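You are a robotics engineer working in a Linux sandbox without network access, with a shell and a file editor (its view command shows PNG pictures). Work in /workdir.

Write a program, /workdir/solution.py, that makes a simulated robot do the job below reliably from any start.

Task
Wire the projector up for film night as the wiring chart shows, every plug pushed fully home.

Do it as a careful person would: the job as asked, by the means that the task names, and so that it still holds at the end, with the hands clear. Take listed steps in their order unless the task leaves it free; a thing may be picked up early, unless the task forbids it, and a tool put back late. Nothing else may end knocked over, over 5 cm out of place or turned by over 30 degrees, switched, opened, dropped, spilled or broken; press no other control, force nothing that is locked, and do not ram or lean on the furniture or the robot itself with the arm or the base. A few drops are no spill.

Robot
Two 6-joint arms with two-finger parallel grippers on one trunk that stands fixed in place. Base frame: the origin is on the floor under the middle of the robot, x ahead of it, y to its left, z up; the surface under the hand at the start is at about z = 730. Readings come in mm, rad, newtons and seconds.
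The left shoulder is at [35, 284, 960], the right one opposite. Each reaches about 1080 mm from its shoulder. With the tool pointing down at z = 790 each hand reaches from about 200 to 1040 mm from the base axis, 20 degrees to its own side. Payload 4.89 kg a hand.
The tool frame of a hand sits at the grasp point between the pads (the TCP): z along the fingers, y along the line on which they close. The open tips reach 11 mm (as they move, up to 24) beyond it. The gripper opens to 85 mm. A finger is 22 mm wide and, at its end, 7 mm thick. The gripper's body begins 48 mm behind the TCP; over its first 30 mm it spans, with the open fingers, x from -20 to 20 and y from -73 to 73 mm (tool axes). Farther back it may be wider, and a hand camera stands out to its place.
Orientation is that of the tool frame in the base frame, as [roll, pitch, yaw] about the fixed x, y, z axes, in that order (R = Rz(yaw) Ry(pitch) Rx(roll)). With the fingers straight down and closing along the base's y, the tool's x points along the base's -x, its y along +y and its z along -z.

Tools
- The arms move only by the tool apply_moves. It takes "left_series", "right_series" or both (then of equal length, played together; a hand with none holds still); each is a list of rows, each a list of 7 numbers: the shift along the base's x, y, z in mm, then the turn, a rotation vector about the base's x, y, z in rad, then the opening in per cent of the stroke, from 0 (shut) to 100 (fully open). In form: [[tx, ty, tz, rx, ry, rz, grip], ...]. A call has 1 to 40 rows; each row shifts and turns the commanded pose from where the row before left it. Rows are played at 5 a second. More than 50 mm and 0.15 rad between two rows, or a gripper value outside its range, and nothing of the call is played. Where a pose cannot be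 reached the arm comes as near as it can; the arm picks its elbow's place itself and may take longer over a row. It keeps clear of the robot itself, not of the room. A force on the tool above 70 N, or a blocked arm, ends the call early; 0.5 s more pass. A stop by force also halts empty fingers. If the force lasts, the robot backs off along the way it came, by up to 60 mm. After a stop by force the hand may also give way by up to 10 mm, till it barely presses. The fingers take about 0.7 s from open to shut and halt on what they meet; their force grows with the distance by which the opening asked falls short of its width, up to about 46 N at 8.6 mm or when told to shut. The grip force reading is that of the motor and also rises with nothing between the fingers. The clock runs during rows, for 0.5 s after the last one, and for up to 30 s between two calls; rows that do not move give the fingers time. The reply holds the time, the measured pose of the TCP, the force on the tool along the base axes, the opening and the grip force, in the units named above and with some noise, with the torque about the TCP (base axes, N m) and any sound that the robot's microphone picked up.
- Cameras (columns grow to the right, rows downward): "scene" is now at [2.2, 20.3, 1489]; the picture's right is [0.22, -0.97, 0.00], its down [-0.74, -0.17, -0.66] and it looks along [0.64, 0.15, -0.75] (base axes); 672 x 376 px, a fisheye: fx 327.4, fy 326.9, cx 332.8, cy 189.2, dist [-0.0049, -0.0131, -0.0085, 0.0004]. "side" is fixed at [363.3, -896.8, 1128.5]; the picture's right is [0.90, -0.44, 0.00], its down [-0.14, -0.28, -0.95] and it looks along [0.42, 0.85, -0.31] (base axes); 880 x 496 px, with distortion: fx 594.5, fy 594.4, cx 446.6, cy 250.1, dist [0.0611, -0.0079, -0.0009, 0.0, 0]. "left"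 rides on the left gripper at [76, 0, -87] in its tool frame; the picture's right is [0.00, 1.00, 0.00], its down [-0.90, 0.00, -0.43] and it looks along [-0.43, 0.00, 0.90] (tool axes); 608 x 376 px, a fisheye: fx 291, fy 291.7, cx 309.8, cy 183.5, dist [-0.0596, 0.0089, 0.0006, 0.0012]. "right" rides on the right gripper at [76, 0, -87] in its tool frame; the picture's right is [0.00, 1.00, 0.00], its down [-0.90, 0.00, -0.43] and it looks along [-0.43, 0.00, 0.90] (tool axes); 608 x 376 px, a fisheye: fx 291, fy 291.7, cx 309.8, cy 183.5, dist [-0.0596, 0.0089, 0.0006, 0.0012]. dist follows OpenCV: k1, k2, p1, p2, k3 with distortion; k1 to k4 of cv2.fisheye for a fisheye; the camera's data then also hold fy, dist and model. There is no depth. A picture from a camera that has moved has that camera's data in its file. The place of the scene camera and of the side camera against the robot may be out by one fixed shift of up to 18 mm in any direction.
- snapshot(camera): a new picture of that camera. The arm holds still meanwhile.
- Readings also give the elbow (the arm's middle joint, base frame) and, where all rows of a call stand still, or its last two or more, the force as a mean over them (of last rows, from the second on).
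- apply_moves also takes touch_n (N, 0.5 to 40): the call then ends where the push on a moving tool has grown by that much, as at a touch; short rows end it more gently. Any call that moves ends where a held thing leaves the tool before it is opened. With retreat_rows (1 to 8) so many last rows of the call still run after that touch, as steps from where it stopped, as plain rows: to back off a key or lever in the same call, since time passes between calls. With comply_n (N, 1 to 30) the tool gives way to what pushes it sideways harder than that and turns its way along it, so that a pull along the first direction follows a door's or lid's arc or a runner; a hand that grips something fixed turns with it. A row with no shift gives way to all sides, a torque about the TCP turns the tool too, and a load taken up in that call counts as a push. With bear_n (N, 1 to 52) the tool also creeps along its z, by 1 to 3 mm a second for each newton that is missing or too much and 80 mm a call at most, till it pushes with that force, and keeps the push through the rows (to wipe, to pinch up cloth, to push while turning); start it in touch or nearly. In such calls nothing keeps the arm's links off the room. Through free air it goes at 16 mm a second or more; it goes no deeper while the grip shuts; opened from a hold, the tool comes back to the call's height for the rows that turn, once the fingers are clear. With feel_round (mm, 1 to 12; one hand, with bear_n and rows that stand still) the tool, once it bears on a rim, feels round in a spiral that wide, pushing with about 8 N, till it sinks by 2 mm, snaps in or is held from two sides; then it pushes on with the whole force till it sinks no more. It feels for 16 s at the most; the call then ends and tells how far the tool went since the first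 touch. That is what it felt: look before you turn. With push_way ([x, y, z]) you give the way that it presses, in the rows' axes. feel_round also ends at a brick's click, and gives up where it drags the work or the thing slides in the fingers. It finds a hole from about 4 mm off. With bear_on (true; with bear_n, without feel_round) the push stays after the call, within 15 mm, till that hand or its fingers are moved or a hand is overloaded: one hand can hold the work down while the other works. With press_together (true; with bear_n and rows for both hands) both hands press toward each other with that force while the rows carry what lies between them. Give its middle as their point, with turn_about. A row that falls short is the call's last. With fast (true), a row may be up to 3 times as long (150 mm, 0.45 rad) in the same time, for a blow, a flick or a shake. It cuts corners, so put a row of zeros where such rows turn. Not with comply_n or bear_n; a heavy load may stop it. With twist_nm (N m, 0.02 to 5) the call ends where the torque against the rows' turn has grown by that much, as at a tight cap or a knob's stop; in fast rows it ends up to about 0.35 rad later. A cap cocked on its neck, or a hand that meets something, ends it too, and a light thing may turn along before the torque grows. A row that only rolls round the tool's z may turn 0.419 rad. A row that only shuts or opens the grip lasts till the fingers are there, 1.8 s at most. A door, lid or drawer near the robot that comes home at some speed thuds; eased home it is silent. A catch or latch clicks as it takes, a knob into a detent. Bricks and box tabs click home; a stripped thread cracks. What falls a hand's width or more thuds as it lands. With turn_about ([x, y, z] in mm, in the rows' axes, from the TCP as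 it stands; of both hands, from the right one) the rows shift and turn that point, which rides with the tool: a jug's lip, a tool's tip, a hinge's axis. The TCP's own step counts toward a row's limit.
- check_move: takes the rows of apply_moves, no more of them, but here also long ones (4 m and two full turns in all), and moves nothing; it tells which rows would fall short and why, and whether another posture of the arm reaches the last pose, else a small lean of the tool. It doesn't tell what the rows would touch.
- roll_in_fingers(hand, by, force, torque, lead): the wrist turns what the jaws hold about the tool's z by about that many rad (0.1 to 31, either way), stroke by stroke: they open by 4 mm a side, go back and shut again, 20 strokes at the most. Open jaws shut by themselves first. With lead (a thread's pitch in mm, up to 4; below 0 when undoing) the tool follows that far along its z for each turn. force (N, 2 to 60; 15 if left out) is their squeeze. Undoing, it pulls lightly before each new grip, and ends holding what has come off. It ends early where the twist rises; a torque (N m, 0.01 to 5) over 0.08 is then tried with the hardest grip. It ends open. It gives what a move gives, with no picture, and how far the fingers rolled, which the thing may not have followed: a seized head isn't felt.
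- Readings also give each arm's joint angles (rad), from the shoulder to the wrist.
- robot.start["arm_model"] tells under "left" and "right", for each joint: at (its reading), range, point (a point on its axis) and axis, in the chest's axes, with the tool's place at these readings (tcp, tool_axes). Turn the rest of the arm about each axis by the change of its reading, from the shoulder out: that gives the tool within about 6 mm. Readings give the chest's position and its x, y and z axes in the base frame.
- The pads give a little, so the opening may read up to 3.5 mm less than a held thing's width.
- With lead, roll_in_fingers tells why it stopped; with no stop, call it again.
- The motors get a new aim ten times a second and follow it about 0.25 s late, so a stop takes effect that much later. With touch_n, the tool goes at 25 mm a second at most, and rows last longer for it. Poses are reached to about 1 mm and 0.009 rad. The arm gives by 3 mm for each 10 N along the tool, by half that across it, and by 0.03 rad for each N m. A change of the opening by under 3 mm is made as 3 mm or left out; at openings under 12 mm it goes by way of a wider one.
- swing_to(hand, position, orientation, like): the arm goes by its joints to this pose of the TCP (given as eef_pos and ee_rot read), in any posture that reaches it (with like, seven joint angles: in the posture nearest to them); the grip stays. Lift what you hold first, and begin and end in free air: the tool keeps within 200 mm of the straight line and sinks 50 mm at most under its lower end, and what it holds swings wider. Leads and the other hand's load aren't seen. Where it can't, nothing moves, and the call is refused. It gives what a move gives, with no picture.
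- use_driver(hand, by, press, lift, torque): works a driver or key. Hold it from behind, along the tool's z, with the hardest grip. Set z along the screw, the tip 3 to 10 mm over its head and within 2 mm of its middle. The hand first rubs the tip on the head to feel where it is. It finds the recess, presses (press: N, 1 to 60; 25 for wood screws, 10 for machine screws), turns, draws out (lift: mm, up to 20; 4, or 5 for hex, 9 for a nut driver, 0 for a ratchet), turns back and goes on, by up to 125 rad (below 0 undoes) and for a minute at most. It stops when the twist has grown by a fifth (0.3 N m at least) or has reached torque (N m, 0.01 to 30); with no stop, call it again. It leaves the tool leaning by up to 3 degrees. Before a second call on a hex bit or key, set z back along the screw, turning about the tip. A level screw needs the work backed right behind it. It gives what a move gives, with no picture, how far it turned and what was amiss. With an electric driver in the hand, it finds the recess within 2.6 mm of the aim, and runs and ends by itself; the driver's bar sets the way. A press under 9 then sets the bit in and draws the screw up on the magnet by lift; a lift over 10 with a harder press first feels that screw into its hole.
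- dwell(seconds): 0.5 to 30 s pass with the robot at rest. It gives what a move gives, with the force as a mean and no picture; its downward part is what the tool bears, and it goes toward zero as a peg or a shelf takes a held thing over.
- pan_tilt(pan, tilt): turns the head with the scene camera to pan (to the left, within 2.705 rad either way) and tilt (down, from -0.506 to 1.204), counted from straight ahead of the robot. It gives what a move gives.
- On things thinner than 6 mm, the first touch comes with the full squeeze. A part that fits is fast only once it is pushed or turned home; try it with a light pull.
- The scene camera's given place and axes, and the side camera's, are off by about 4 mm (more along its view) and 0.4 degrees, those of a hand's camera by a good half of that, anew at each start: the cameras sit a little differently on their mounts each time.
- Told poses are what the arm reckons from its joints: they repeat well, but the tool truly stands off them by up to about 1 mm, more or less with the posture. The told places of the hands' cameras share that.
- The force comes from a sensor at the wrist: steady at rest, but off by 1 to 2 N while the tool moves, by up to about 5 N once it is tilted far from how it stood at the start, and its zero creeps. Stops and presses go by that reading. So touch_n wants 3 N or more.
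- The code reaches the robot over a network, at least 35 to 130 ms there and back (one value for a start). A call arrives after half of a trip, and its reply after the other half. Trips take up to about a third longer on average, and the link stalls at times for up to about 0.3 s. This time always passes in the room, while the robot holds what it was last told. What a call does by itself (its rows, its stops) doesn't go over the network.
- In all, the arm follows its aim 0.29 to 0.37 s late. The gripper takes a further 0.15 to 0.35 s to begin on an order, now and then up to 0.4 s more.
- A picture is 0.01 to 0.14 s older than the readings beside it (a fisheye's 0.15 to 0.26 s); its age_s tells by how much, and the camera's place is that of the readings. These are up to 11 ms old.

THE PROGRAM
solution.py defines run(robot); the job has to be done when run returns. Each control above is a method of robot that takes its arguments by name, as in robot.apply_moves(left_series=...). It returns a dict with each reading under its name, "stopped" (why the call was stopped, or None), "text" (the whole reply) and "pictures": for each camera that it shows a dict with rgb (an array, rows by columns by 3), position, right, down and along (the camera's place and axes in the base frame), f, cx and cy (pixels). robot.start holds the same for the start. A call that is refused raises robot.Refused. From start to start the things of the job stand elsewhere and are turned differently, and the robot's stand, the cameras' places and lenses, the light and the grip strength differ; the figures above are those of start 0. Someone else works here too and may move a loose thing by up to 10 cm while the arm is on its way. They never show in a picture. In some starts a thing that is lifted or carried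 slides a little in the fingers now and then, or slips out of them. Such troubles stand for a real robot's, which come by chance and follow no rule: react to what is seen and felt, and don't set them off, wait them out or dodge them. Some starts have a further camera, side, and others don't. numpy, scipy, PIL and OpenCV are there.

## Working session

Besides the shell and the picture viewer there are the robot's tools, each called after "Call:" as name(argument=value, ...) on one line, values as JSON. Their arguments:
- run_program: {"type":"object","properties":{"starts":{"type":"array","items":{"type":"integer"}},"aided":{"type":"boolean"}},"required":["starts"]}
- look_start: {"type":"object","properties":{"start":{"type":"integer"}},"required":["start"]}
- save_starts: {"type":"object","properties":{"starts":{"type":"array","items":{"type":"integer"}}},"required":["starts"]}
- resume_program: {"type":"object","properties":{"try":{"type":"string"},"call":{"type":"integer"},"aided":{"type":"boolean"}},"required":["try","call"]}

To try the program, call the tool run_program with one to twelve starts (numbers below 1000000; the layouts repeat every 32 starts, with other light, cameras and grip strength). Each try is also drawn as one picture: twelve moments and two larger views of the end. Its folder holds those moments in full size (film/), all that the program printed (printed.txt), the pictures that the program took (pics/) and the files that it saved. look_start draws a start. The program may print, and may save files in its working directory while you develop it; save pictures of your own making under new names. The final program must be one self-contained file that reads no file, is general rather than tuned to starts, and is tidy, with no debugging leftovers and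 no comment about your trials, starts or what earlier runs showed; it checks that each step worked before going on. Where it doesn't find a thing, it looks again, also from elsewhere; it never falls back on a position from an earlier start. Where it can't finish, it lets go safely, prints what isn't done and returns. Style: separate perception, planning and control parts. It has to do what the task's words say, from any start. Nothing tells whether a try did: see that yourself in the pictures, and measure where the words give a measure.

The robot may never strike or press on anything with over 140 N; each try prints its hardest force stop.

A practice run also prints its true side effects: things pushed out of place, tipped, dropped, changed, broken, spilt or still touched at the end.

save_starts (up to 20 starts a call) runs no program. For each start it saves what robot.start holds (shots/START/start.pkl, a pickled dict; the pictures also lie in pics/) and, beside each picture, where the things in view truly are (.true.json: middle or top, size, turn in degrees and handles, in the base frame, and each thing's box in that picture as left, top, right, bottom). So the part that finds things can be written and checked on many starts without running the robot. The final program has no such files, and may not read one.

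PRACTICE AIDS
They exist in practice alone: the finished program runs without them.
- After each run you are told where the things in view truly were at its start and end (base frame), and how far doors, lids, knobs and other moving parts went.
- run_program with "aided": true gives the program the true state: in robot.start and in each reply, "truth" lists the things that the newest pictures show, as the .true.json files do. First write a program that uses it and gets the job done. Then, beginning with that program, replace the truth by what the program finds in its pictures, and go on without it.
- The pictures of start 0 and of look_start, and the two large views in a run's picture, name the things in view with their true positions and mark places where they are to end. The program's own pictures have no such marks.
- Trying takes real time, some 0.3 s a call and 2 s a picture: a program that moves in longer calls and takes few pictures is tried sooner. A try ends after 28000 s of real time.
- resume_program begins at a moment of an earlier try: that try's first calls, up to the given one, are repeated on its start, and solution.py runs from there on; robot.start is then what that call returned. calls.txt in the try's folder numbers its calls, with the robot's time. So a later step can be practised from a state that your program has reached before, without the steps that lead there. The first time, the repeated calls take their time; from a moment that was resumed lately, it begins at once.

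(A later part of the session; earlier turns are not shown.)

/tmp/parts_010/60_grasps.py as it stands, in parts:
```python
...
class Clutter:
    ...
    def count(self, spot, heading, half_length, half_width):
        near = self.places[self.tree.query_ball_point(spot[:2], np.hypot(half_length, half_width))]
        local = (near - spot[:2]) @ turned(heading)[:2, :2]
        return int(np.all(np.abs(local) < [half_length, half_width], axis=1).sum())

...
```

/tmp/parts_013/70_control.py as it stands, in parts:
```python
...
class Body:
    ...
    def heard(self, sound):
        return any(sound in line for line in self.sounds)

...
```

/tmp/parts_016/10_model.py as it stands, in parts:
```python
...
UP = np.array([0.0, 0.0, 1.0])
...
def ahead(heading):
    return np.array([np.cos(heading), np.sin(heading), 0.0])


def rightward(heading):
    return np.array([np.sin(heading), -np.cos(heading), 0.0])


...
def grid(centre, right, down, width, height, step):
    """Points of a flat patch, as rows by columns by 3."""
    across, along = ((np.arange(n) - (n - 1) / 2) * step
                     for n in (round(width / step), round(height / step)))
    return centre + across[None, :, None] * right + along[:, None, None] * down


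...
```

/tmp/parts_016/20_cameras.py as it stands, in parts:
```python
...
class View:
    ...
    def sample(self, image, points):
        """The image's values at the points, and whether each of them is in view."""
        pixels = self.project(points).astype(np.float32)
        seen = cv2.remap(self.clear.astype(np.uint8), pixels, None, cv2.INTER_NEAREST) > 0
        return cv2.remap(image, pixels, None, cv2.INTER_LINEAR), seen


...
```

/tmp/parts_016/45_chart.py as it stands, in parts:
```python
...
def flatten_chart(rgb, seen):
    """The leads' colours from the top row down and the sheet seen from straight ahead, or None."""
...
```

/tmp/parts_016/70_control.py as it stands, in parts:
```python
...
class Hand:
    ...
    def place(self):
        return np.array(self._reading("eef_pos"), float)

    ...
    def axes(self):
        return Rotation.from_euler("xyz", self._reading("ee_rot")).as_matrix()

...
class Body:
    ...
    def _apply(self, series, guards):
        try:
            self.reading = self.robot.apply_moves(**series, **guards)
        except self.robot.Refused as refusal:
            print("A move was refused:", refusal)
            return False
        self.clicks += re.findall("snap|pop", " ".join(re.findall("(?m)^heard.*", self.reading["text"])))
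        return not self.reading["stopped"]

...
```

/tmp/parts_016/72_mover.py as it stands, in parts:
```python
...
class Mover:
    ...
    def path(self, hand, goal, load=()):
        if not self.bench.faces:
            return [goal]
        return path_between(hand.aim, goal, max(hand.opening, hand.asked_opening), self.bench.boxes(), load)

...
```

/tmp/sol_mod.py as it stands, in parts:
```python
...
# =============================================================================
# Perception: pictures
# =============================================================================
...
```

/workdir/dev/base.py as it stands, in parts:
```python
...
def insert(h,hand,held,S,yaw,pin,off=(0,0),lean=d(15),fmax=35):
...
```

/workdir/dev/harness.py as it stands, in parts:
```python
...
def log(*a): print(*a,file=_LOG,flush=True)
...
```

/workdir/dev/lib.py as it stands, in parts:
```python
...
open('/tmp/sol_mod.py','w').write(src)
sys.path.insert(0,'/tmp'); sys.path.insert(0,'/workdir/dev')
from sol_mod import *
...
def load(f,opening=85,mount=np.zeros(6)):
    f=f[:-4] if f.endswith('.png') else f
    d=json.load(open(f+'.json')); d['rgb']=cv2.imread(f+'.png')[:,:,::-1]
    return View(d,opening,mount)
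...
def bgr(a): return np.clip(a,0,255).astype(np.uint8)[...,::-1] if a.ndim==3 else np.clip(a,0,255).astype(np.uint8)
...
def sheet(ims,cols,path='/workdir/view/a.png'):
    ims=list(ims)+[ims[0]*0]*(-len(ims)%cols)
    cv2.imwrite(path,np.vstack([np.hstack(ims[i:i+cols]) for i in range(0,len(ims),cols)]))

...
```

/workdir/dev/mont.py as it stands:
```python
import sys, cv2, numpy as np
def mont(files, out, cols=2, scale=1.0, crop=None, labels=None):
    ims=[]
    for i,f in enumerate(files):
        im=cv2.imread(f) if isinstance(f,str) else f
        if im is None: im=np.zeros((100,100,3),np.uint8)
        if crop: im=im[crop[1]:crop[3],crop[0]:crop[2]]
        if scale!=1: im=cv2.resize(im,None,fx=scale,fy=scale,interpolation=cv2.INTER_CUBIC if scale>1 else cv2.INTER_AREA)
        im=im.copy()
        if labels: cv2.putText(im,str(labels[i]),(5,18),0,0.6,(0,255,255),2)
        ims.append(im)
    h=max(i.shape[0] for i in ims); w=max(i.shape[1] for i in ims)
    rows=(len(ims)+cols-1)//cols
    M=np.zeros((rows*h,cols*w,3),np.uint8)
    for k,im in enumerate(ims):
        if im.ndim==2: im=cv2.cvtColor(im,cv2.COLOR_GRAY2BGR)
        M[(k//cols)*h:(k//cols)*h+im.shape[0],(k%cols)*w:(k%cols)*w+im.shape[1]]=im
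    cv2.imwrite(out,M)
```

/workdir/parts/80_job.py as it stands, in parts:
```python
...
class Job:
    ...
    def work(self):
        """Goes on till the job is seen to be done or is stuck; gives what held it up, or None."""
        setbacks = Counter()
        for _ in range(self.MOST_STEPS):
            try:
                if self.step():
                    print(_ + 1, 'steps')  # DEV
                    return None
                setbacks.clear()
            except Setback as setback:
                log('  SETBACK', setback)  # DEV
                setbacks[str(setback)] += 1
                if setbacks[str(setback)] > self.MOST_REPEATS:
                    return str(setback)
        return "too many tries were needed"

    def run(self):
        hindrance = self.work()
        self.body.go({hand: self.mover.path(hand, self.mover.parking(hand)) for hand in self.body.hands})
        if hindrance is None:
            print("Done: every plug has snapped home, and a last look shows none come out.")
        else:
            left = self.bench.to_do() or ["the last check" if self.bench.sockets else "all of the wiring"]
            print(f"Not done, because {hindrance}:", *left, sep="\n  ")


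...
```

View /workdir/runs/017_start1069/film.png

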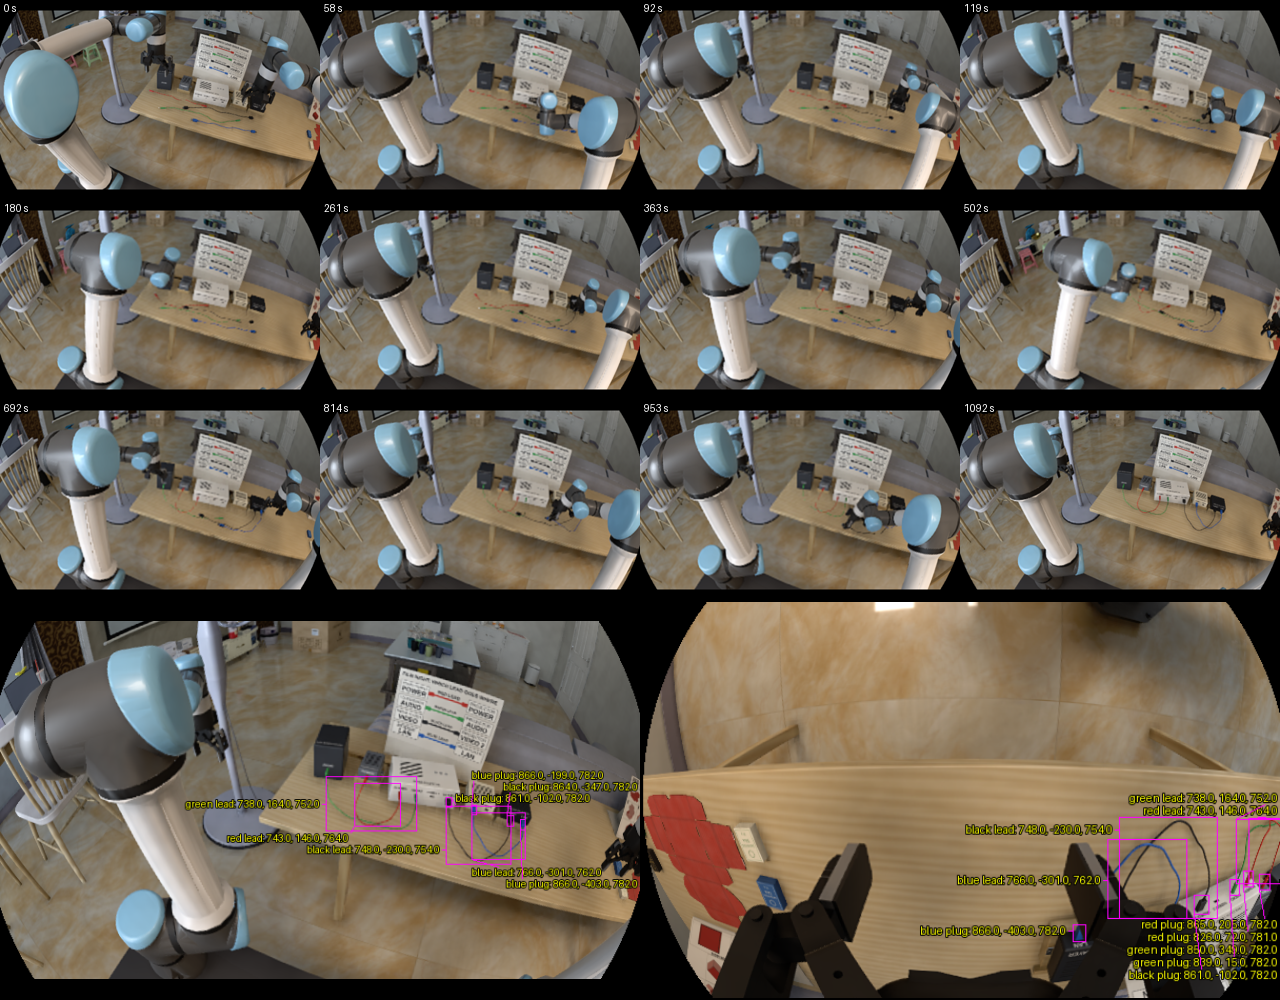

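```bash
cd /workdir && cat > /tmp/t50.py <<'EOF'
import glob,cv2,json,sys,numpy as np
sys.path.insert(0,'/workdir/dev')
from lib import *
pre=sys.argv[1]
rows=[];charts=[]
for run in sorted(glob.glob(f'/workdir/runs/{pre}_*')):
    js=sorted(glob.glob(run+'/pics/*.json'),key=lambda f:int(os.path.basename(f).split('_')[0]))
    js=[j for j in js if j.endswith(('left.json','right.json'))]
    V=[load(j[:-5]) for j in js[-3:]]
    left,right,mid=V
    y=mid.place[1]
    x=865 if '1367' not in run else 915
    strips=[]
    for v,yc,w in ((left,y+290,300),(mid,y,300),(right,y-330,330)):
        P=grid(np.array([x-8.,yc,782.]),rightward(0.),-ahead(0.),w,125,0.75)
        strips.append(bgr(v.sample(v.rgb,P)[0]))
    im=np.hstack(strips).copy(); cv2.putText(im,run[-4:],(3,160),0,0.55,(0,255,255),2); rows.append(im)
    best=None
    for j in js[18:30]:
        v=load(j[:-5])
        if v.axes[2][2]>-0.2:
            c=np.array([x+305.,y-45,962.])
            f=flatten_chart(*v.sample(v.rgb,grid(c,rightward(0.0),-UP,760,560,1.0)))
            if f: best=f
    ch=cv2.cvtColor(bgr(best[1]),cv2.COLOR_GRAY2BGR) if best else np.zeros((280,426,3),np.uint8)
    ch=cv2.resize(ch,None,fx=.72,fy=.72,interpolation=cv2.INTER_AREA); cv2.putText(ch,run[-4:]+' '+(''.join(c[:3]+' ' for c in best[0]) if best else ''),(60,12),0,0.42,(0,0,255),1); charts.append(ch)
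    print(run[-4:],len(js),'pictures')
cv2.imwrite('/workdir/view/ends_a.png',np.vstack(rows[:6])); cv2.imwrite('/workdir/view/ends_b.png',np.vstack(rows[6:]))
cv2.imwrite('/workdir/view/charts.png',np.vstack([np.hstack(charts[k:k+4]) for k in range(0,12,4)]))
EOF
python /tmp/t50.py 017 | tr '\n' ';'
```

```text
1003 90 pictures;1036 82 pictures;1069 94 pictures;1102 90 pictures;1135 94 pictures;1168 102 pictures;1201 90 pictures;1234 106 pictures;1268 78 pictures;1301 90 pictures;1334 90 pictures;1367 110 pictures;
```

View /workdir/view/ends_a.png

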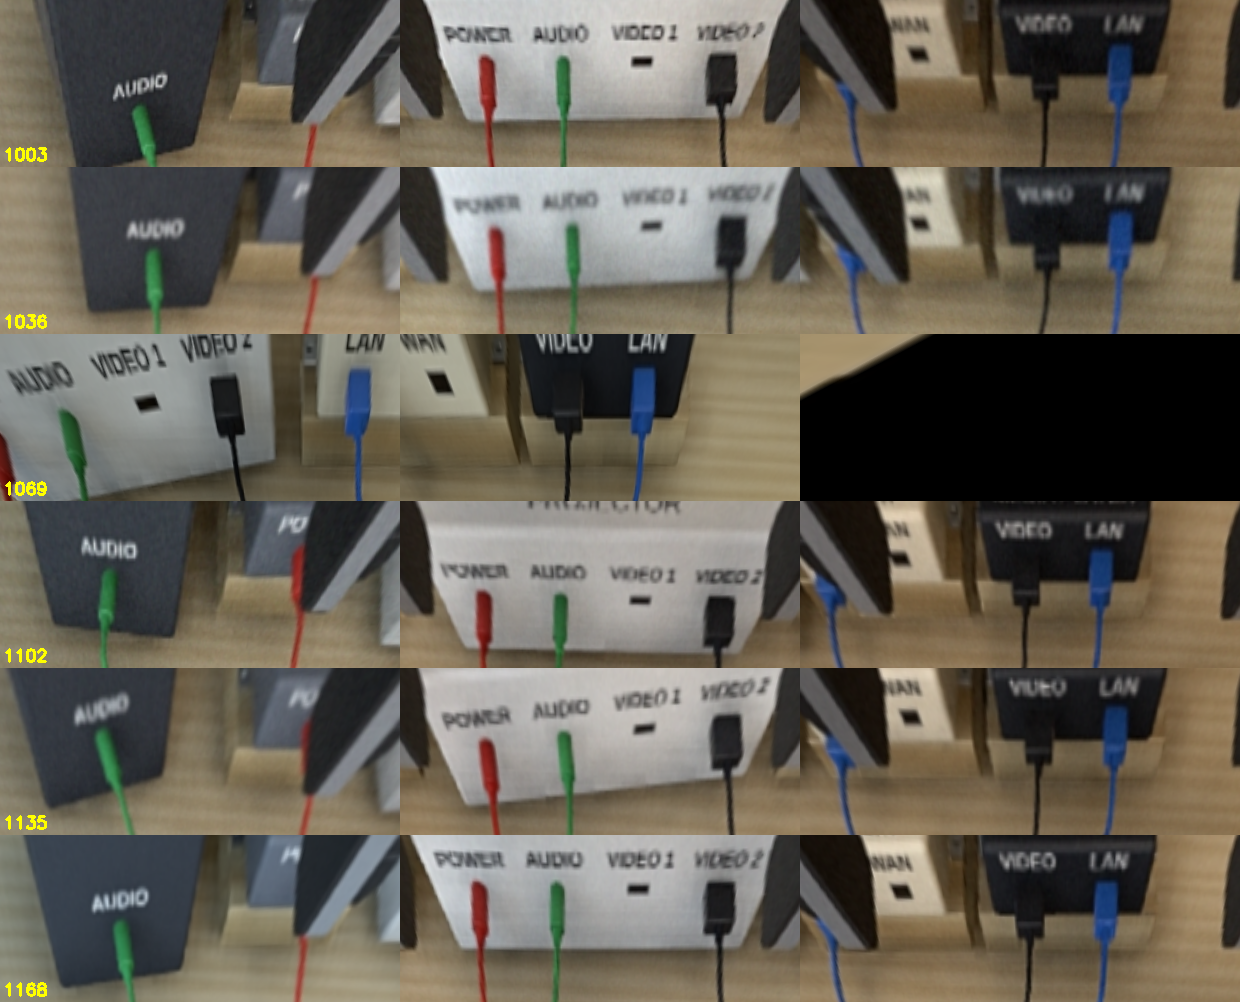

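View /workdir/view/ends_b.png

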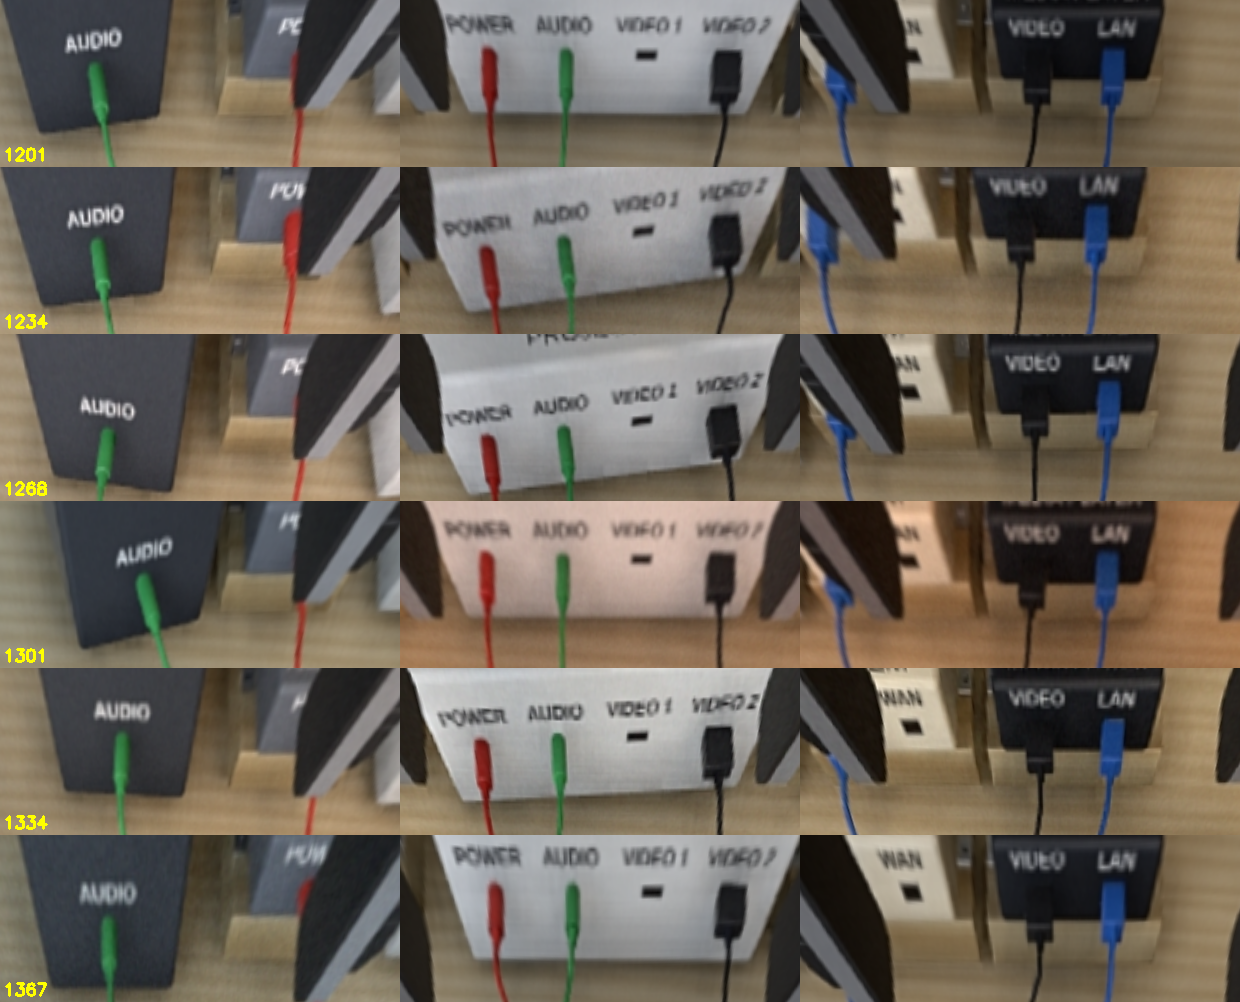

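View /workdir/view/charts.png

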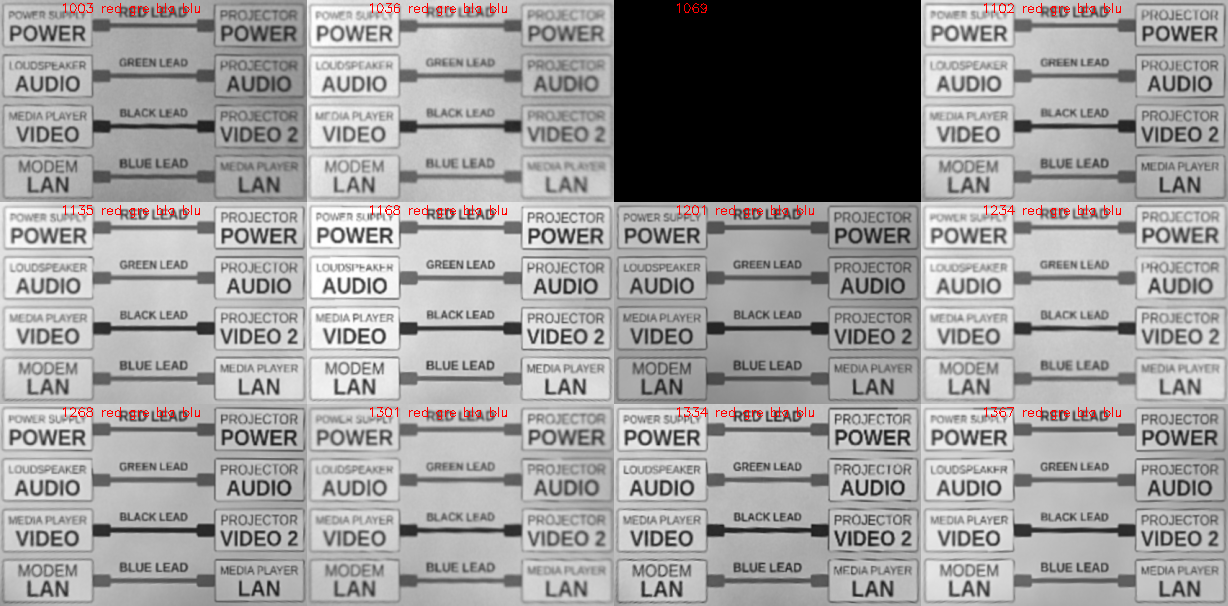

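```bash
cd /workdir && python - <<'EOF'
def sub(path, old, new):
    s=open(path).read()
    assert s.count(old)==1, (path, old, s.count(old))
    open(path,'w').write(s.replace(old,new))
sub('parts/70_control.py','''        self.clicks += re.findall("snap|pop", " ".join(re.findall("(?m)^heard.*", self.reading["text"])))
''','''        heard = " ".join(re.findall("(?m)^heard.*", self.reading["text"]))
        self.clicks += re.findall("snap|pop", heard)
        if "thud" in heard:
            print("Something was heard to fall.")
''')
sub('parts/80_job.py','''                log('  SETBACK', setback)  # DEV
''','''                log('  SETBACK', setback)  # DEV
                print(f"Looking again, because {setback}.")
''')
sub('parts/80_job.py','Done: every plug has snapped home, and a last look shows none come out.','Done: every plug has snapped home, and none has come out again.')
EOF
dev/build.sh final; diff /tmp/solution_017.py solution.py; awk 'length>120' solution.py; md5sum solution.py
```

```text
1947 solution.py
1297c1297,1300
<         self.clicks += re.findall("snap|pop", " ".join(re.findall("(?m)^heard.*", self.reading["text"])))
---
>         heard = " ".join(re.findall("(?m)^heard.*", self.reading["text"]))
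>         self.clicks += re.findall("snap|pop", heard)
>         if "thud" in heard:
>             print("Something was heard to fall.")
1926a1930
>                 print(f"Looking again, because {setback}.")
1936c1940
<             print("Done: every plug has snapped home, and a last look shows none come out.")
---
>             print("Done: every plug has snapped home, and none has come out again.")
a6d9a7aa169a412dfbbda33b6ec1cc25  solution.py
```

Call:
run_program(starts=[2019,2052,2087,2120,2153,2186,2235,2268,2302,2323,2360,2400])

```text
start 2019: the program ran to its end; ended at 1118 s after 532 calls; force stops 0; side effects: none; picture: runs/018_start2019/film.png
truly, at the start (base frame, mm): red lead middle [812.0, 61.0, 733.0]; red plug middle [811.0, 265.0, 736.0], turned 0.0 degrees; red plug middle [810.0, -144.0, 736.0], turned 180.0 degrees; green lead middle [747.0, -171.0, 733.0]; green plug middle [682.0, 92.0, 735.0], turned 12.0 degrees; green plug middle [796.0, -436.0, 735.0], turned -178.0 degrees; black lead middle [761.0, -309.0, 733.0]; black plug middle [760.0, -77.0, 736.0], turned 22.0 degrees; black plug middle [757.0, -548.0, 736.0], turned -174.0 degrees; blue lead middle [693.0, -335.0, 733.0]; blue plug middle [671.0, -130.0, 737.0], turned 6.0 degrees; blue plug middle [711.0, -541.0, 737.0], turned -174.0 degrees; projector middle [941.0, -155.0, 776.0], turned -90.0 degrees
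truly, at the end (base frame, mm): red lead middle [751.0, 2.0, 756.0]; red plug middle [864.0, 55.0, 781.0], turned 90.0 degrees; red plug middle [839.0, -66.0, 781.0], turned 92.0 degrees; green lead middle [732.0, 35.0, 755.0]; green plug middle [867.0, 184.0, 782.0], turned -90.0 degrees; green plug middle [841.0, -123.0, 782.0], turned -90.0 degrees; black lead middle [739.0, -375.0, 755.0]; black plug middle [839.0, -244.0, 782.0], turned -90.0 degrees; black plug middle [864.0, -497.0, 782.0], turned -90.0 degrees; blue lead middle [766.0, -451.0, 762.0]; blue plug middle [866.0, -349.0, 782.0], turned -90.0 degrees; blue plug middle [865.0, -553.0, 782.0], turned -91.0 degrees
Done: every plug has snapped home, and none has come out again.

start 2052: the program ran to its end; ended at 1008 s after 499 calls; force stops 0; side effects: none; picture: runs/018_start2052/film.png
truly, at the start (base frame, mm): red lead middle [761.0, 108.0, 733.0]; red plug middle [746.0, 312.0, 736.0], turned 4.0 degrees; red plug middle [772.0, -96.0, 736.0], turned -176.0 degrees; green lead middle [687.0, 35.0, 733.0]; green plug middle [677.0, 307.0, 735.0], turned 2.0 degrees; green plug middle [693.0, -237.0, 735.0], turned -178.0 degrees; black lead middle [743.0, -250.0, 733.0]; black plug middle [724.0, -6.0, 736.0], turned 4.0 degrees; black plug middle [758.0, -494.0, 736.0], turned -176.0 degrees; blue lead middle [647.0, -121.0, 733.0]; blue plug middle [623.0, 84.0, 737.0], turned 6.0 degrees; blue plug middle [667.0, -327.0, 737.0], turned -174.0 degrees
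truly, at the end (base frame, mm): red lead middle [743.0, 93.0, 760.0]; red plug middle [864.0, 155.0, 782.0], turned -90.0 degrees; red plug middle [830.0, 22.0, 781.0], turned -79.0 degrees; green lead middle [720.0, 104.0, 754.0]; green plug middle [843.0, 266.0, 782.0], turned -80.0 degrees; green plug middle [843.0, -35.0, 782.0], turned -80.0 degrees; black lead middle [746.0, -278.0, 754.0]; black plug middle [860.0, -152.0, 782.0], turned -84.0 degrees; black plug middle [864.0, -396.0, 781.0], turned -92.0 degrees; blue lead middle [766.0, -350.0, 762.0]; blue plug middle [866.0, -249.0, 782.0], turned -90.0 degrees; blue plug middle [865.0, -453.0, 782.0], turned -90.0 degrees
Done: every plug has snapped home, and none has come out again.

start 2087: the program ran to its end; ended at 967 s after 495 calls; force stops 0; side effects: none; picture: runs/018_start2087/film.png
truly, at the start (base frame, mm): red lead middle [809.0, 6.0, 733.0]; red plug middle [819.0, 210.0, 736.0], turned -3.0 degrees; red plug middle [795.0, -198.0, 736.0], turned 177.0 degrees; green lead middle [728.0, -46.0, 733.0]; green plug middle [677.0, 217.0, 735.0], turned 6.0 degrees; green plug middle [783.0, -305.0, 735.0], turned -179.0 degrees; black lead middle [714.0, -192.0, 734.0]; black plug middle [748.0, 50.0, 736.0], turned -5.0 degrees; black plug middle [671.0, -433.0, 736.0], turned 171.0 degrees; blue lead middle [724.0, -308.0, 734.0]; blue plug middle [652.0, -119.0, 737.0], turned 33.0 degrees; blue plug middle [748.0, -512.0, 737.0], turned -176.0 degrees; loudspeaker middle [937.0, 312.0, 806.0], turned -77.0 degrees
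truly, at the end (base frame, mm): red lead middle [757.0, 94.0, 760.0]; red plug middle [864.0, 155.0, 782.0], turned -90.0 degrees; red plug middle [863.0, 30.0, 781.0], turned -87.0 degrees; green lead middle [742.0, 124.0, 754.0]; green plug middle [860.0, 294.0, 782.0], turned -77.0 degrees; green plug middle [867.0, -27.0, 782.0], turned -90.0 degrees; black lead middle [751.0, -270.0, 755.0]; black plug middle [865.0, -146.0, 782.0], turned -92.0 degrees; black plug middle [864.0, -397.0, 781.0], turned -91.0 degrees; blue lead middle [767.0, -350.0, 757.0]; blue plug middle [865.0, -249.0, 782.0], turned -90.0 degrees; blue plug middle [865.0, -453.0, 782.0], turned -91.0 degrees
Done: every plug has snapped home, and none has come out again.

start 2120: the program ran to its end; ended at 1040 s after 491 calls; force stops 0; side effects: none; picture: runs/018_start2120/film.png
truly, at the start (base frame, mm): red lead middle [873.0, 195.0, 733.0]; red plug middle [865.0, 400.0, 736.0], turned 2.0 degrees; red plug middle [877.0, -9.0, 736.0], turned -178.0 degrees; green lead middle [789.0, -2.0, 733.0]; green plug middle [830.0, 262.0, 735.0], turned 1.0 degrees; green plug middle [766.0, -269.0, 735.0], turned -174.0 degrees; black lead middle [799.0, -78.0, 734.0]; black plug middle [790.0, 166.0, 736.0], turned 0.0 degrees; black plug middle [804.0, -322.0, 736.0], turned -178.0 degrees; blue lead middle [723.0, -234.0, 733.0]; blue plug middle [686.0, -31.0, 737.0], turned 10.0 degrees; blue plug middle [756.0, -438.0, 737.0], turned -170.0 degrees
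truly, at the end (base frame, mm): red lead middle [803.0, 153.0, 754.0]; red plug middle [914.0, 205.0, 782.0], turned -89.0 degrees; red plug middle [901.0, 88.0, 782.0], turned -94.0 degrees; green lead middle [774.0, 189.0, 754.0]; green plug middle [886.0, 350.0, 782.0], turned -92.0 degrees; green plug middle [900.0, 30.0, 782.0], turned -94.0 degrees; black lead middle [792.0, -213.0, 754.0]; black plug middle [890.0, -89.0, 781.0], turned -94.0 degrees; black plug middle [913.0, -348.0, 781.0], turned -89.0 degrees; blue lead middle [816.0, -301.0, 761.0]; blue plug middle [916.0, -199.0, 782.0], turned -89.0 degrees; blue plug middle [916.0, -402.0, 782.0], turned -92.0 degrees
Looking again, because the lead is caught.
Done: every plug has snapped home, and none has come out again.

start 2153: the program ran to its end; ended at 1040 s after 497 calls; force stops 0; side effects: none; picture: runs/018_start2153/film.png
truly, at the start (base frame, mm): red lead middle [776.0, 85.0, 733.0]; red plug middle [771.0, 290.0, 736.0], turned 1.0 degrees; red plug middle [777.0, -119.0, 736.0], turned -179.0 degrees; green lead middle [725.0, -60.0, 733.0]; green plug middle [746.0, 211.0, 735.0], turned -5.0 degrees; green plug middle [702.0, -331.0, 735.0], turned 175.0 degrees; black lead middle [846.0, -262.0, 733.0]; black plug middle [833.0, -18.0, 736.0], turned 3.0 degrees; black plug middle [855.0, -507.0, 736.0], turned -177.0 degrees; blue lead middle [740.0, -294.0, 733.0]; blue plug middle [741.0, -88.0, 737.0], turned -5.0 degrees; blue plug middle [749.0, -501.0, 737.0], turned -176.0 degrees; loudspeaker middle [943.0, 293.0, 806.0], turned -94.0 degrees; projector middle [952.0, -66.0, 776.0], turned -92.0 degrees
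truly, at the end (base frame, mm): red lead middle [760.0, 83.0, 760.0]; red plug middle [864.0, 155.0, 782.0], turned -91.0 degrees; red plug middle [865.0, 24.0, 782.0], turned -88.0 degrees; green lead middle [743.0, 133.0, 755.0]; green plug middle [849.0, 299.0, 782.0], turned -94.0 degrees; green plug middle [867.0, -34.0, 782.0], turned -90.0 degrees; black lead middle [749.0, -269.0, 754.0]; black plug middle [865.0, -153.0, 781.0], turned -93.0 degrees; black plug middle [863.0, -396.0, 781.0], turned -93.0 degrees; blue lead middle [768.0, -351.0, 757.0]; blue plug middle [866.0, -249.0, 782.0], turned -89.0 degrees; blue plug middle [866.0, -453.0, 782.0], turned -90.0 degrees
Done: every plug has snapped home, and none has come out again.

start 2186: the program ran to its end; ended at 1084 s after 501 calls; force stops 0; side effects: none; picture: runs/018_start2186/film.png
truly, at the start (base frame, mm): red lead middle [816.0, 139.0, 733.0]; red plug middle [835.0, 343.0, 736.0], turned -6.0 degrees; red plug middle [787.0, -64.0, 736.0], turned 171.0 degrees; green lead middle [765.0, 56.0, 733.0]; green plug middle [713.0, 322.0, 735.0], turned 12.0 degrees; green plug middle [761.0, -210.0, 735.0], turned 166.0 degrees; black lead middle [814.0, -290.0, 733.0]; black plug middle [835.0, -46.0, 736.0], turned -6.0 degrees; black plug middle [787.0, -533.0, 736.0], turned 174.0 degrees; blue lead middle [655.0, -256.0, 733.0]; blue plug middle [660.0, -49.0, 737.0], turned -2.0 degrees; blue plug middle [647.0, -462.0, 737.0], turned 178.0 degrees; loudspeaker middle [945.0, 280.0, 806.0], turned -86.0 degrees
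truly, at the end (base frame, mm): red lead middle [757.0, 94.0, 761.0]; red plug middle [864.0, 155.0, 782.0], turned -91.0 degrees; red plug middle [864.0, 30.0, 782.0], turned -89.0 degrees; green lead middle [736.0, 119.0, 754.0]; green plug middle [853.0, 273.0, 782.0], turned -86.0 degrees; green plug middle [867.0, -28.0, 782.0], turned -90.0 degrees; black lead middle [751.0, -271.0, 753.0]; black plug middle [863.0, -148.0, 782.0], turned -88.0 degrees; black plug middle [864.0, -397.0, 781.0], turned -90.0 degrees; blue lead middle [766.0, -351.0, 762.0]; blue plug middle [866.0, -249.0, 782.0], turned -89.0 degrees; blue plug middle [866.0, -453.0, 782.0], turned -90.0 degrees
Done: every plug has snapped home, and none has come out again.

start 2235: the program ran to its end; ended at 920 s after 478 calls; force stops 0; side effects: none; picture: runs/018_start2235/film.png
truly, at the start (base frame, mm): red lead middle [750.0, 113.0, 733.0]; red plug middle [753.0, 317.0, 736.0], turned 4.0 degrees; red plug middle [724.0, -90.0, 736.0], turned 173.0 degrees; green lead middle [686.0, -106.0, 733.0]; green plug middle [678.0, 166.0, 735.0], turned 1.0 degrees; green plug middle [689.0, -378.0, 735.0], turned -179.0 degrees; black lead middle [780.0, -163.0, 734.0]; black plug middle [640.0, 25.0, 736.0], turned 57.0 degrees; black plug middle [846.0, -395.0, 736.0], turned -168.0 degrees; blue lead middle [640.0, -235.0, 733.0]; blue plug middle [631.0, -28.0, 737.0], turned 2.0 degrees; blue plug middle [644.0, -441.0, 737.0], turned -178.0 degrees; loudspeaker middle [919.0, 288.0, 806.0], turned -78.0 degrees
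truly, at the end (base frame, mm): red lead middle [756.0, 92.0, 760.0]; red plug middle [864.0, 155.0, 782.0], turned -90.0 degrees; red plug middle [862.0, 27.0, 781.0], turned -88.0 degrees; green lead middle [722.0, 106.0, 754.0]; green plug middle [827.0, 268.0, 782.0], turned -78.0 degrees; green plug middle [866.0, -30.0, 782.0], turned -89.0 degrees; black lead middle [750.0, -271.0, 754.0]; black plug middle [864.0, -149.0, 782.0], turned -92.0 degrees; black plug middle [863.0, -396.0, 782.0], turned -94.0 degrees; blue lead middle [766.0, -350.0, 760.0]; blue plug middle [866.0, -249.0, 782.0], turned -90.0 degrees; blue plug middle [865.0, -453.0, 782.0], turned -91.0 degrees
Done: every plug has snapped home, and none has come out again.

start 2268: the program ran to its end; ended at 956 s after 471 calls; force stops 0; side effects: none; picture: runs/018_start2268/film.png
truly, at the start (base frame, mm): red lead middle [747.0, -12.0, 733.0]; red plug middle [676.0, 179.0, 736.0], turned 19.0 degrees; red plug middle [811.0, -206.0, 736.0], turned -166.0 degrees; green lead middle [720.0, 119.0, 734.0]; green plug middle [709.0, 382.0, 736.0], turned -4.0 degrees; green plug middle [843.0, -98.0, 736.0], turned -122.0 degrees; black lead middle [762.0, -215.0, 734.0]; black plug middle [777.0, 28.0, 736.0], turned -2.0 degrees; black plug middle [743.0, -459.0, 736.0], turned 177.0 degrees; blue lead middle [668.0, -239.0, 733.0]; blue plug middle [650.0, -33.0, 737.0], turned -2.0 degrees; blue plug middle [698.0, -443.0, 737.0], turned -174.0 degrees; loudspeaker middle [923.0, 282.0, 806.0], turned -92.0 degrees
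truly, at the end (base frame, mm): red lead middle [757.0, 90.0, 758.0]; red plug middle [863.0, 155.0, 782.0], turned -90.0 degrees; red plug middle [864.0, 30.0, 781.0], turned -89.0 degrees; green lead middle [728.0, 126.0, 755.0]; green plug middle [829.0, 285.0, 782.0], turned -92.0 degrees; green plug middle [866.0, -28.0, 782.0], turned -90.0 degrees; black lead middle [751.0, -273.0, 754.0]; black plug middle [865.0, -148.0, 782.0], turned -89.0 degrees; black plug middle [864.0, -397.0, 781.0], turned -90.0 degrees; blue lead middle [766.0, -350.0, 761.0]; blue plug middle [866.0, -249.0, 782.0], turned -90.0 degrees; blue plug middle [865.0, -452.0, 782.0], turned -92.0 degrees
Done: every plug has snapped home, and none has come out again.

start 2302: the program ran to its end; ended at 2235 s after 1014 calls; force stops 0; side effects: none; picture: runs/018_start2302/film.png
truly, at the start (base frame, mm): red lead middle [870.0, 170.0, 733.0]; red plug middle [863.0, 375.0, 736.0], turned 2.0 degrees; red plug middle [874.0, -34.0, 736.0], turned -178.0 degrees; green lead middle [825.0, 95.0, 733.0]; green plug middle [809.0, 366.0, 735.0], turned 3.0 degrees; green plug middle [837.0, -177.0, 735.0], turned -177.0 degrees; black lead middle [890.0, 23.0, 733.0]; black plug middle [896.0, 267.0, 736.0], turned -2.0 degrees; black plug middle [881.0, -222.0, 736.0], turned 178.0 degrees; blue lead middle [752.0, -194.0, 733.0]; blue plug middle [775.0, 12.0, 737.0], turned -7.0 degrees; blue plug middle [725.0, -398.0, 737.0], turned 173.0 degrees
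truly, at the end (base frame, mm): red lead middle [799.0, 197.0, 767.0]; red plug middle [913.0, 255.0, 781.0], turned -90.0 degrees; red plug middle [884.0, 123.0, 782.0], turned -86.0 degrees; green lead middle [782.0, 227.0, 754.0]; green plug middle [908.0, 390.0, 782.0], turned -91.0 degrees; green plug middle [890.0, 65.0, 782.0], turned -86.0 degrees; black lead middle [790.0, -175.0, 753.0]; black plug middle [895.0, -55.0, 781.0], turned -87.0 degrees; black plug middle [913.0, -297.0, 781.0], turned -89.0 degrees; blue lead middle [816.0, -250.0, 761.0]; blue plug middle [916.0, -149.0, 781.0], turned -90.0 degrees; blue plug middle [915.0, -352.0, 782.0], turned -91.0 degrees
Looking again, because something is in the fingers' way.
Looking again, because the plug is not where it was seen, or out of reach.
Looking again, because the plug is not where it was seen, or out of reach.
Looking again, because the plug is not where it was seen, or out of reach.
Looking again, because the plug is not where it was seen, or out of reach.
Looking again, because the plug is not where it was seen, or out of reach.
Looking again, because the plug is not where it was seen, or out of reach.
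Looking again, because the plug is not where it was seen, or out of reach.
Looking again, because the plug is not where it was seen, or out of reach.
Looking again, because the plug is not where it was seen, or out of reach.
Looking again, because the plug is not where it was seen, or out of reach.
Looking again, because the plug is not where it was seen, or out of reach.
Looking again, because the plug is not where it was seen, or out of reach.
Looking again, because the plug is not where it was seen, or out of reach.
Looking again, because the plug is not where it was seen, or out of reach.
Looking again, because the plug is not where it was seen, or out of reach.
Looking again, because the plug is not where it was seen, or out of reach.
Looking again, because the lead is caught.
Looking again, because the plug is not where it was seen, or out of reach.
Looking again, because the plug is not where it was seen, or out of reach.
Looking again, because the plug is not where it was seen, or out of reach.
Looking again, because the plug is not where it was seen, or out of reach.
Looking again, because the plug is not where it was seen, or out of reach.
Looking again, because the plug is not where it was seen, or out of reach.
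Looking again, because the lead is caught.
Done: every plug has snapped home, and none has come out again.

start 2323: the program ran to its end; ended at 1113 s after 529 calls; force stops 0; side effects: none; picture: runs/018_start2323/film.png
truly, at the start (base frame, mm): red lead middle [813.0, 77.0, 733.0]; red plug middle [792.0, 280.0, 736.0], turned 7.0 degrees; red plug middle [796.0, -124.0, 740.0], turned 166.0 degrees; green lead middle [773.0, 9.0, 733.0]; green plug middle [739.0, 279.0, 735.0], turned 7.0 degrees; green plug middle [803.0, -261.0, 735.0], turned -173.0 degrees; black lead middle [842.0, -192.0, 733.0]; black plug middle [842.0, 52.0, 736.0], turned 0.0 degrees; black plug middle [839.0, -437.0, 736.0], turned 180.0 degrees; blue lead middle [671.0, -27.0, 733.0]; blue plug middle [624.0, 174.0, 737.0], turned 13.0 degrees; blue plug middle [715.0, -228.0, 737.0], turned -167.0 degrees
truly, at the end (base frame, mm): red lead middle [758.0, 136.0, 758.0]; red plug middle [864.0, 205.0, 782.0], turned -91.0 degrees; red plug middle [864.0, 80.0, 782.0], turned -89.0 degrees; green lead middle [741.0, 134.0, 750.0]; green plug middle [850.0, 314.0, 782.0], turned -64.0 degrees; green plug middle [867.0, 22.0, 782.0], turned -90.0 degrees; black lead middle [751.0, -221.0, 752.0]; black plug middle [865.0, -98.0, 782.0], turned -90.0 degrees; black plug middle [864.0, -346.0, 782.0], turned -92.0 degrees; blue lead middle [767.0, -301.0, 760.0]; blue plug middle [866.0, -199.0, 782.0], turned -90.0 degrees; blue plug middle [866.0, -403.0, 782.0], turned -91.0 degrees
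Done: every plug has snapped home, and none has come out again.

start 2360: the program ran to its end; ended at 1162 s after 549 calls; force stops 0; side effects: none; picture: runs/018_start2360/film.png
truly, at the start (base frame, mm): red lead middle [796.0, 100.0, 733.0]; red plug middle [786.0, 305.0, 736.0], turned 2.0 degrees; red plug middle [802.0, -105.0, 736.0], turned -178.0 degrees; green lead middle [683.0, 87.0, 734.0]; green plug middle [734.0, 354.0, 735.0], turned -12.0 degrees; green plug middle [619.0, -176.0, 735.0], turned 165.0 degrees; black lead middle [791.0, -128.0, 733.0]; black plug middle [736.0, 110.0, 736.0], turned 13.0 degrees; black plug middle [842.0, -367.0, 736.0], turned -167.0 degrees; blue lead middle [656.0, -67.0, 733.0]; blue plug middle [623.0, 135.0, 737.0], turned 2.0 degrees; blue plug middle [689.0, -269.0, 737.0], turned -179.0 degrees
truly, at the end (base frame, mm): red lead middle [745.0, 89.0, 763.0]; red plug middle [863.0, 155.0, 782.0], turned -91.0 degrees; red plug middle [838.0, 21.0, 781.0], turned -76.0 degrees; green lead middle [719.0, 111.0, 754.0]; green plug middle [827.0, 276.0, 782.0], turned -88.0 degrees; green plug middle [849.0, -36.0, 782.0], turned -82.0 degrees; black lead middle [747.0, -278.0, 754.0]; black plug middle [861.0, -154.0, 782.0], turned -85.0 degrees; black plug middle [864.0, -397.0, 781.0], turned -90.0 degrees; blue lead middle [767.0, -350.0, 761.0]; blue plug middle [866.0, -249.0, 782.0], turned -90.0 degrees; blue plug middle [866.0, -453.0, 782.0], turned -89.0 degrees
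Done: every plug has snapped home, and none has come out again.

start 2400: the program ran to its end; ended at 1038 s after 501 calls; force stops 0; side effects: none; picture: runs/018_start2400/film.png
truly, at the start (base frame, mm): red lead middle [774.0, 122.0, 733.0]; red plug middle [758.0, 326.0, 736.0], turned 4.0 degrees; red plug middle [786.0, -82.0, 736.0], turned -176.0 degrees; green lead middle [763.0, -32.0, 733.0]; green plug middle [721.0, 237.0, 735.0], turned 8.0 degrees; green plug middle [801.0, -301.0, 735.0], turned -172.0 degrees; black lead middle [825.0, -268.0, 733.0]; black plug middle [825.0, -23.0, 736.0], turned 0.0 degrees; black plug middle [822.0, -512.0, 736.0], turned 180.0 degrees; blue lead middle [644.0, -184.0, 733.0]; blue plug middle [645.0, 23.0, 737.0], turned -1.0 degrees; blue plug middle [639.0, -390.0, 737.0], turned 179.0 degrees; loudspeaker middle [916.0, 280.0, 806.0], turned -86.0 degrees
truly, at the end (base frame, mm): red lead middle [758.0, 93.0, 760.0]; red plug middle [865.0, 155.0, 782.0], turned -91.0 degrees; red plug middle [864.0, 25.0, 781.0], turned -89.0 degrees; green lead middle [725.0, 108.0, 752.0]; green plug middle [823.0, 275.0, 782.0], turned -87.0 degrees; green plug middle [867.0, -32.0, 782.0], turned -90.0 degrees; black lead middle [749.0, -273.0, 754.0]; black plug middle [864.0, -152.0, 782.0], turned -90.0 degrees; black plug middle [863.0, -396.0, 781.0], turned -91.0 degrees; blue lead middle [766.0, -350.0, 761.0]; blue plug middle [866.0, -249.0, 782.0], turned -90.0 degrees; blue plug middle [866.0, -453.0, 782.0], turned -90.0 degrees
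Done: every plug has snapped home, and none has come out again.
```

```bash
cd /workdir; md5sum solution.py; cp solution.py /tmp/solution_018.py; rm -rf /tmp/parts_018; cp -r parts /tmp/parts_018; cat > /tmp/t51.py <<'EOF'
import sys; sys.path.insert(0,'/workdir/dev')
from lib import *
run='/workdir/runs/018_start2302'
js=sorted(glob.glob(run+'/pics/*.json'),key=lambda f:int(os.path.basename(f).split('_')[0]))
js=[j for j in js if j.endswith(('left.json','right.json'))]
out=[]
for j in js[21:]:
    v=load(j[:-5]); a=v.axes[2]
    if v.place[2]<1000 and a[2]<-0.6 and not (1005<v.place[2]):
        s=-13.5
        t=v.place+a*(736-v.place[2])/a[2]
        out.append(f"{os.path.basename(j)[:-5].replace('_left','L').replace('_right','R')}({t[0]:.0f},{t[1]:.0f})")
print(len(js),' '.join(out))
EOF
python /tmp/t51.py
```

```text
a6d9a7aa169a412dfbbda33b6ec1cc25  solution.py
316 047R(1033,-7) 059L(908,375) 091L(812,365) 150R(936,-201) 179R(868,-186) 227L(859,362) 283R(777,-398) 333L(925,-43) 354R(824,-57) 374L(797,38) 387L(795,37) 408R(789,-103) 459L(663,178) 461R(667,179) 474L(684,232) 476R(673,275) 490L(873,-79) 510R(765,109) 555L(849,-36) 607L(661,179) 609R(664,179) 623L(685,232) 625R(672,275) 638L(706,239) 658L(661,245) 660R(645,289) 667L(671,325) 669R(659,376) 682L(697,289) 685R(688,339) 698L(697,301) 718L(660,309) 720R(645,354) 727L(672,386) 729R(668,452) 742L(703,377) 758L(683,335) 760R(670,385) 773L(701,378) 793L(658,265) 795R(644,310) 802L(671,347) 804R(660,400) 817L(696,334) 837L(663,297) 839R(646,343) 846L(672,377) 862L(701,368) 877L(696,373) 899L(663,271) 901R(649,318) 908L(675,356) 910R(663,411) 923L(692,350) 943L(665,266) 945R(650,313) 952L(676,351) 954R(664,406) 961L(841,331) 976L(748,322) 999L(670,194) 1001R(673,194) 1014L(713,260) 1036L(733,328)
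```

View /workdir/runs/018_start2302/film.png

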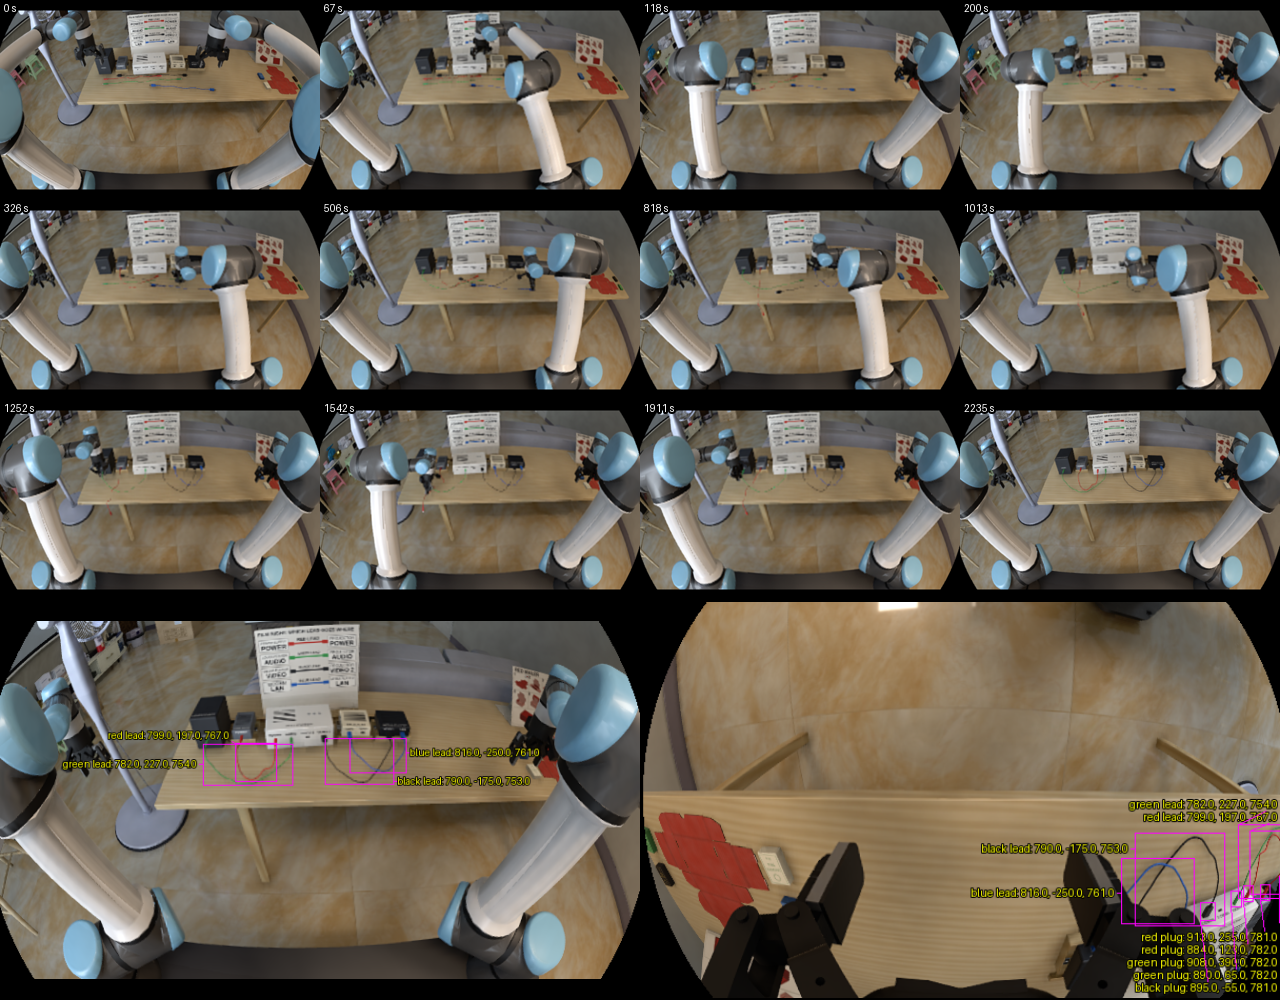

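```bash
cd /workdir && ls runs/018_start2302/pics | grep png | sed 's/.png//; s/_left/L/; s/_right/R/' | awk '{n=$0+0} n>=325 && n<=520' | sort -n | tr '\n' ' '; cat > /tmp/t52.py <<'EOF'
import sys; sys.path.insert(0,'/workdir/dev')
from lib import *
run='/workdir/runs/'+sys.argv[1]
ims=[]
for k in sys.argv[2].split(','):
    f=glob.glob(f'{run}/pics/{int(k):03d}_*.png')[0]
    im=cv2.imread(f)[::-1,::-1][:,94:514].copy(); cv2.putText(im,os.path.basename(f)[:-4],(3,20),0,0.55,(0,255,255),2); ims.append(im)
sheet(ims,3)
EOF
python /tmp/t52.py 018_start2302 333,374,387,408,459,474
```

```text
328L 329R 331L 333L 349L 350R 352L 354R 369L 370R 372L 374L 382L 383R 385L 387L 402L 403R 405L 408R 417R 419R 454L 455R 457L 459L 461R 463L 464R 466L 468L 469R 471L 472R 474L 476R 479L 480R 482L 484L 485R 487L 488R 490L 505L 506R 508L 510R 520R 
```

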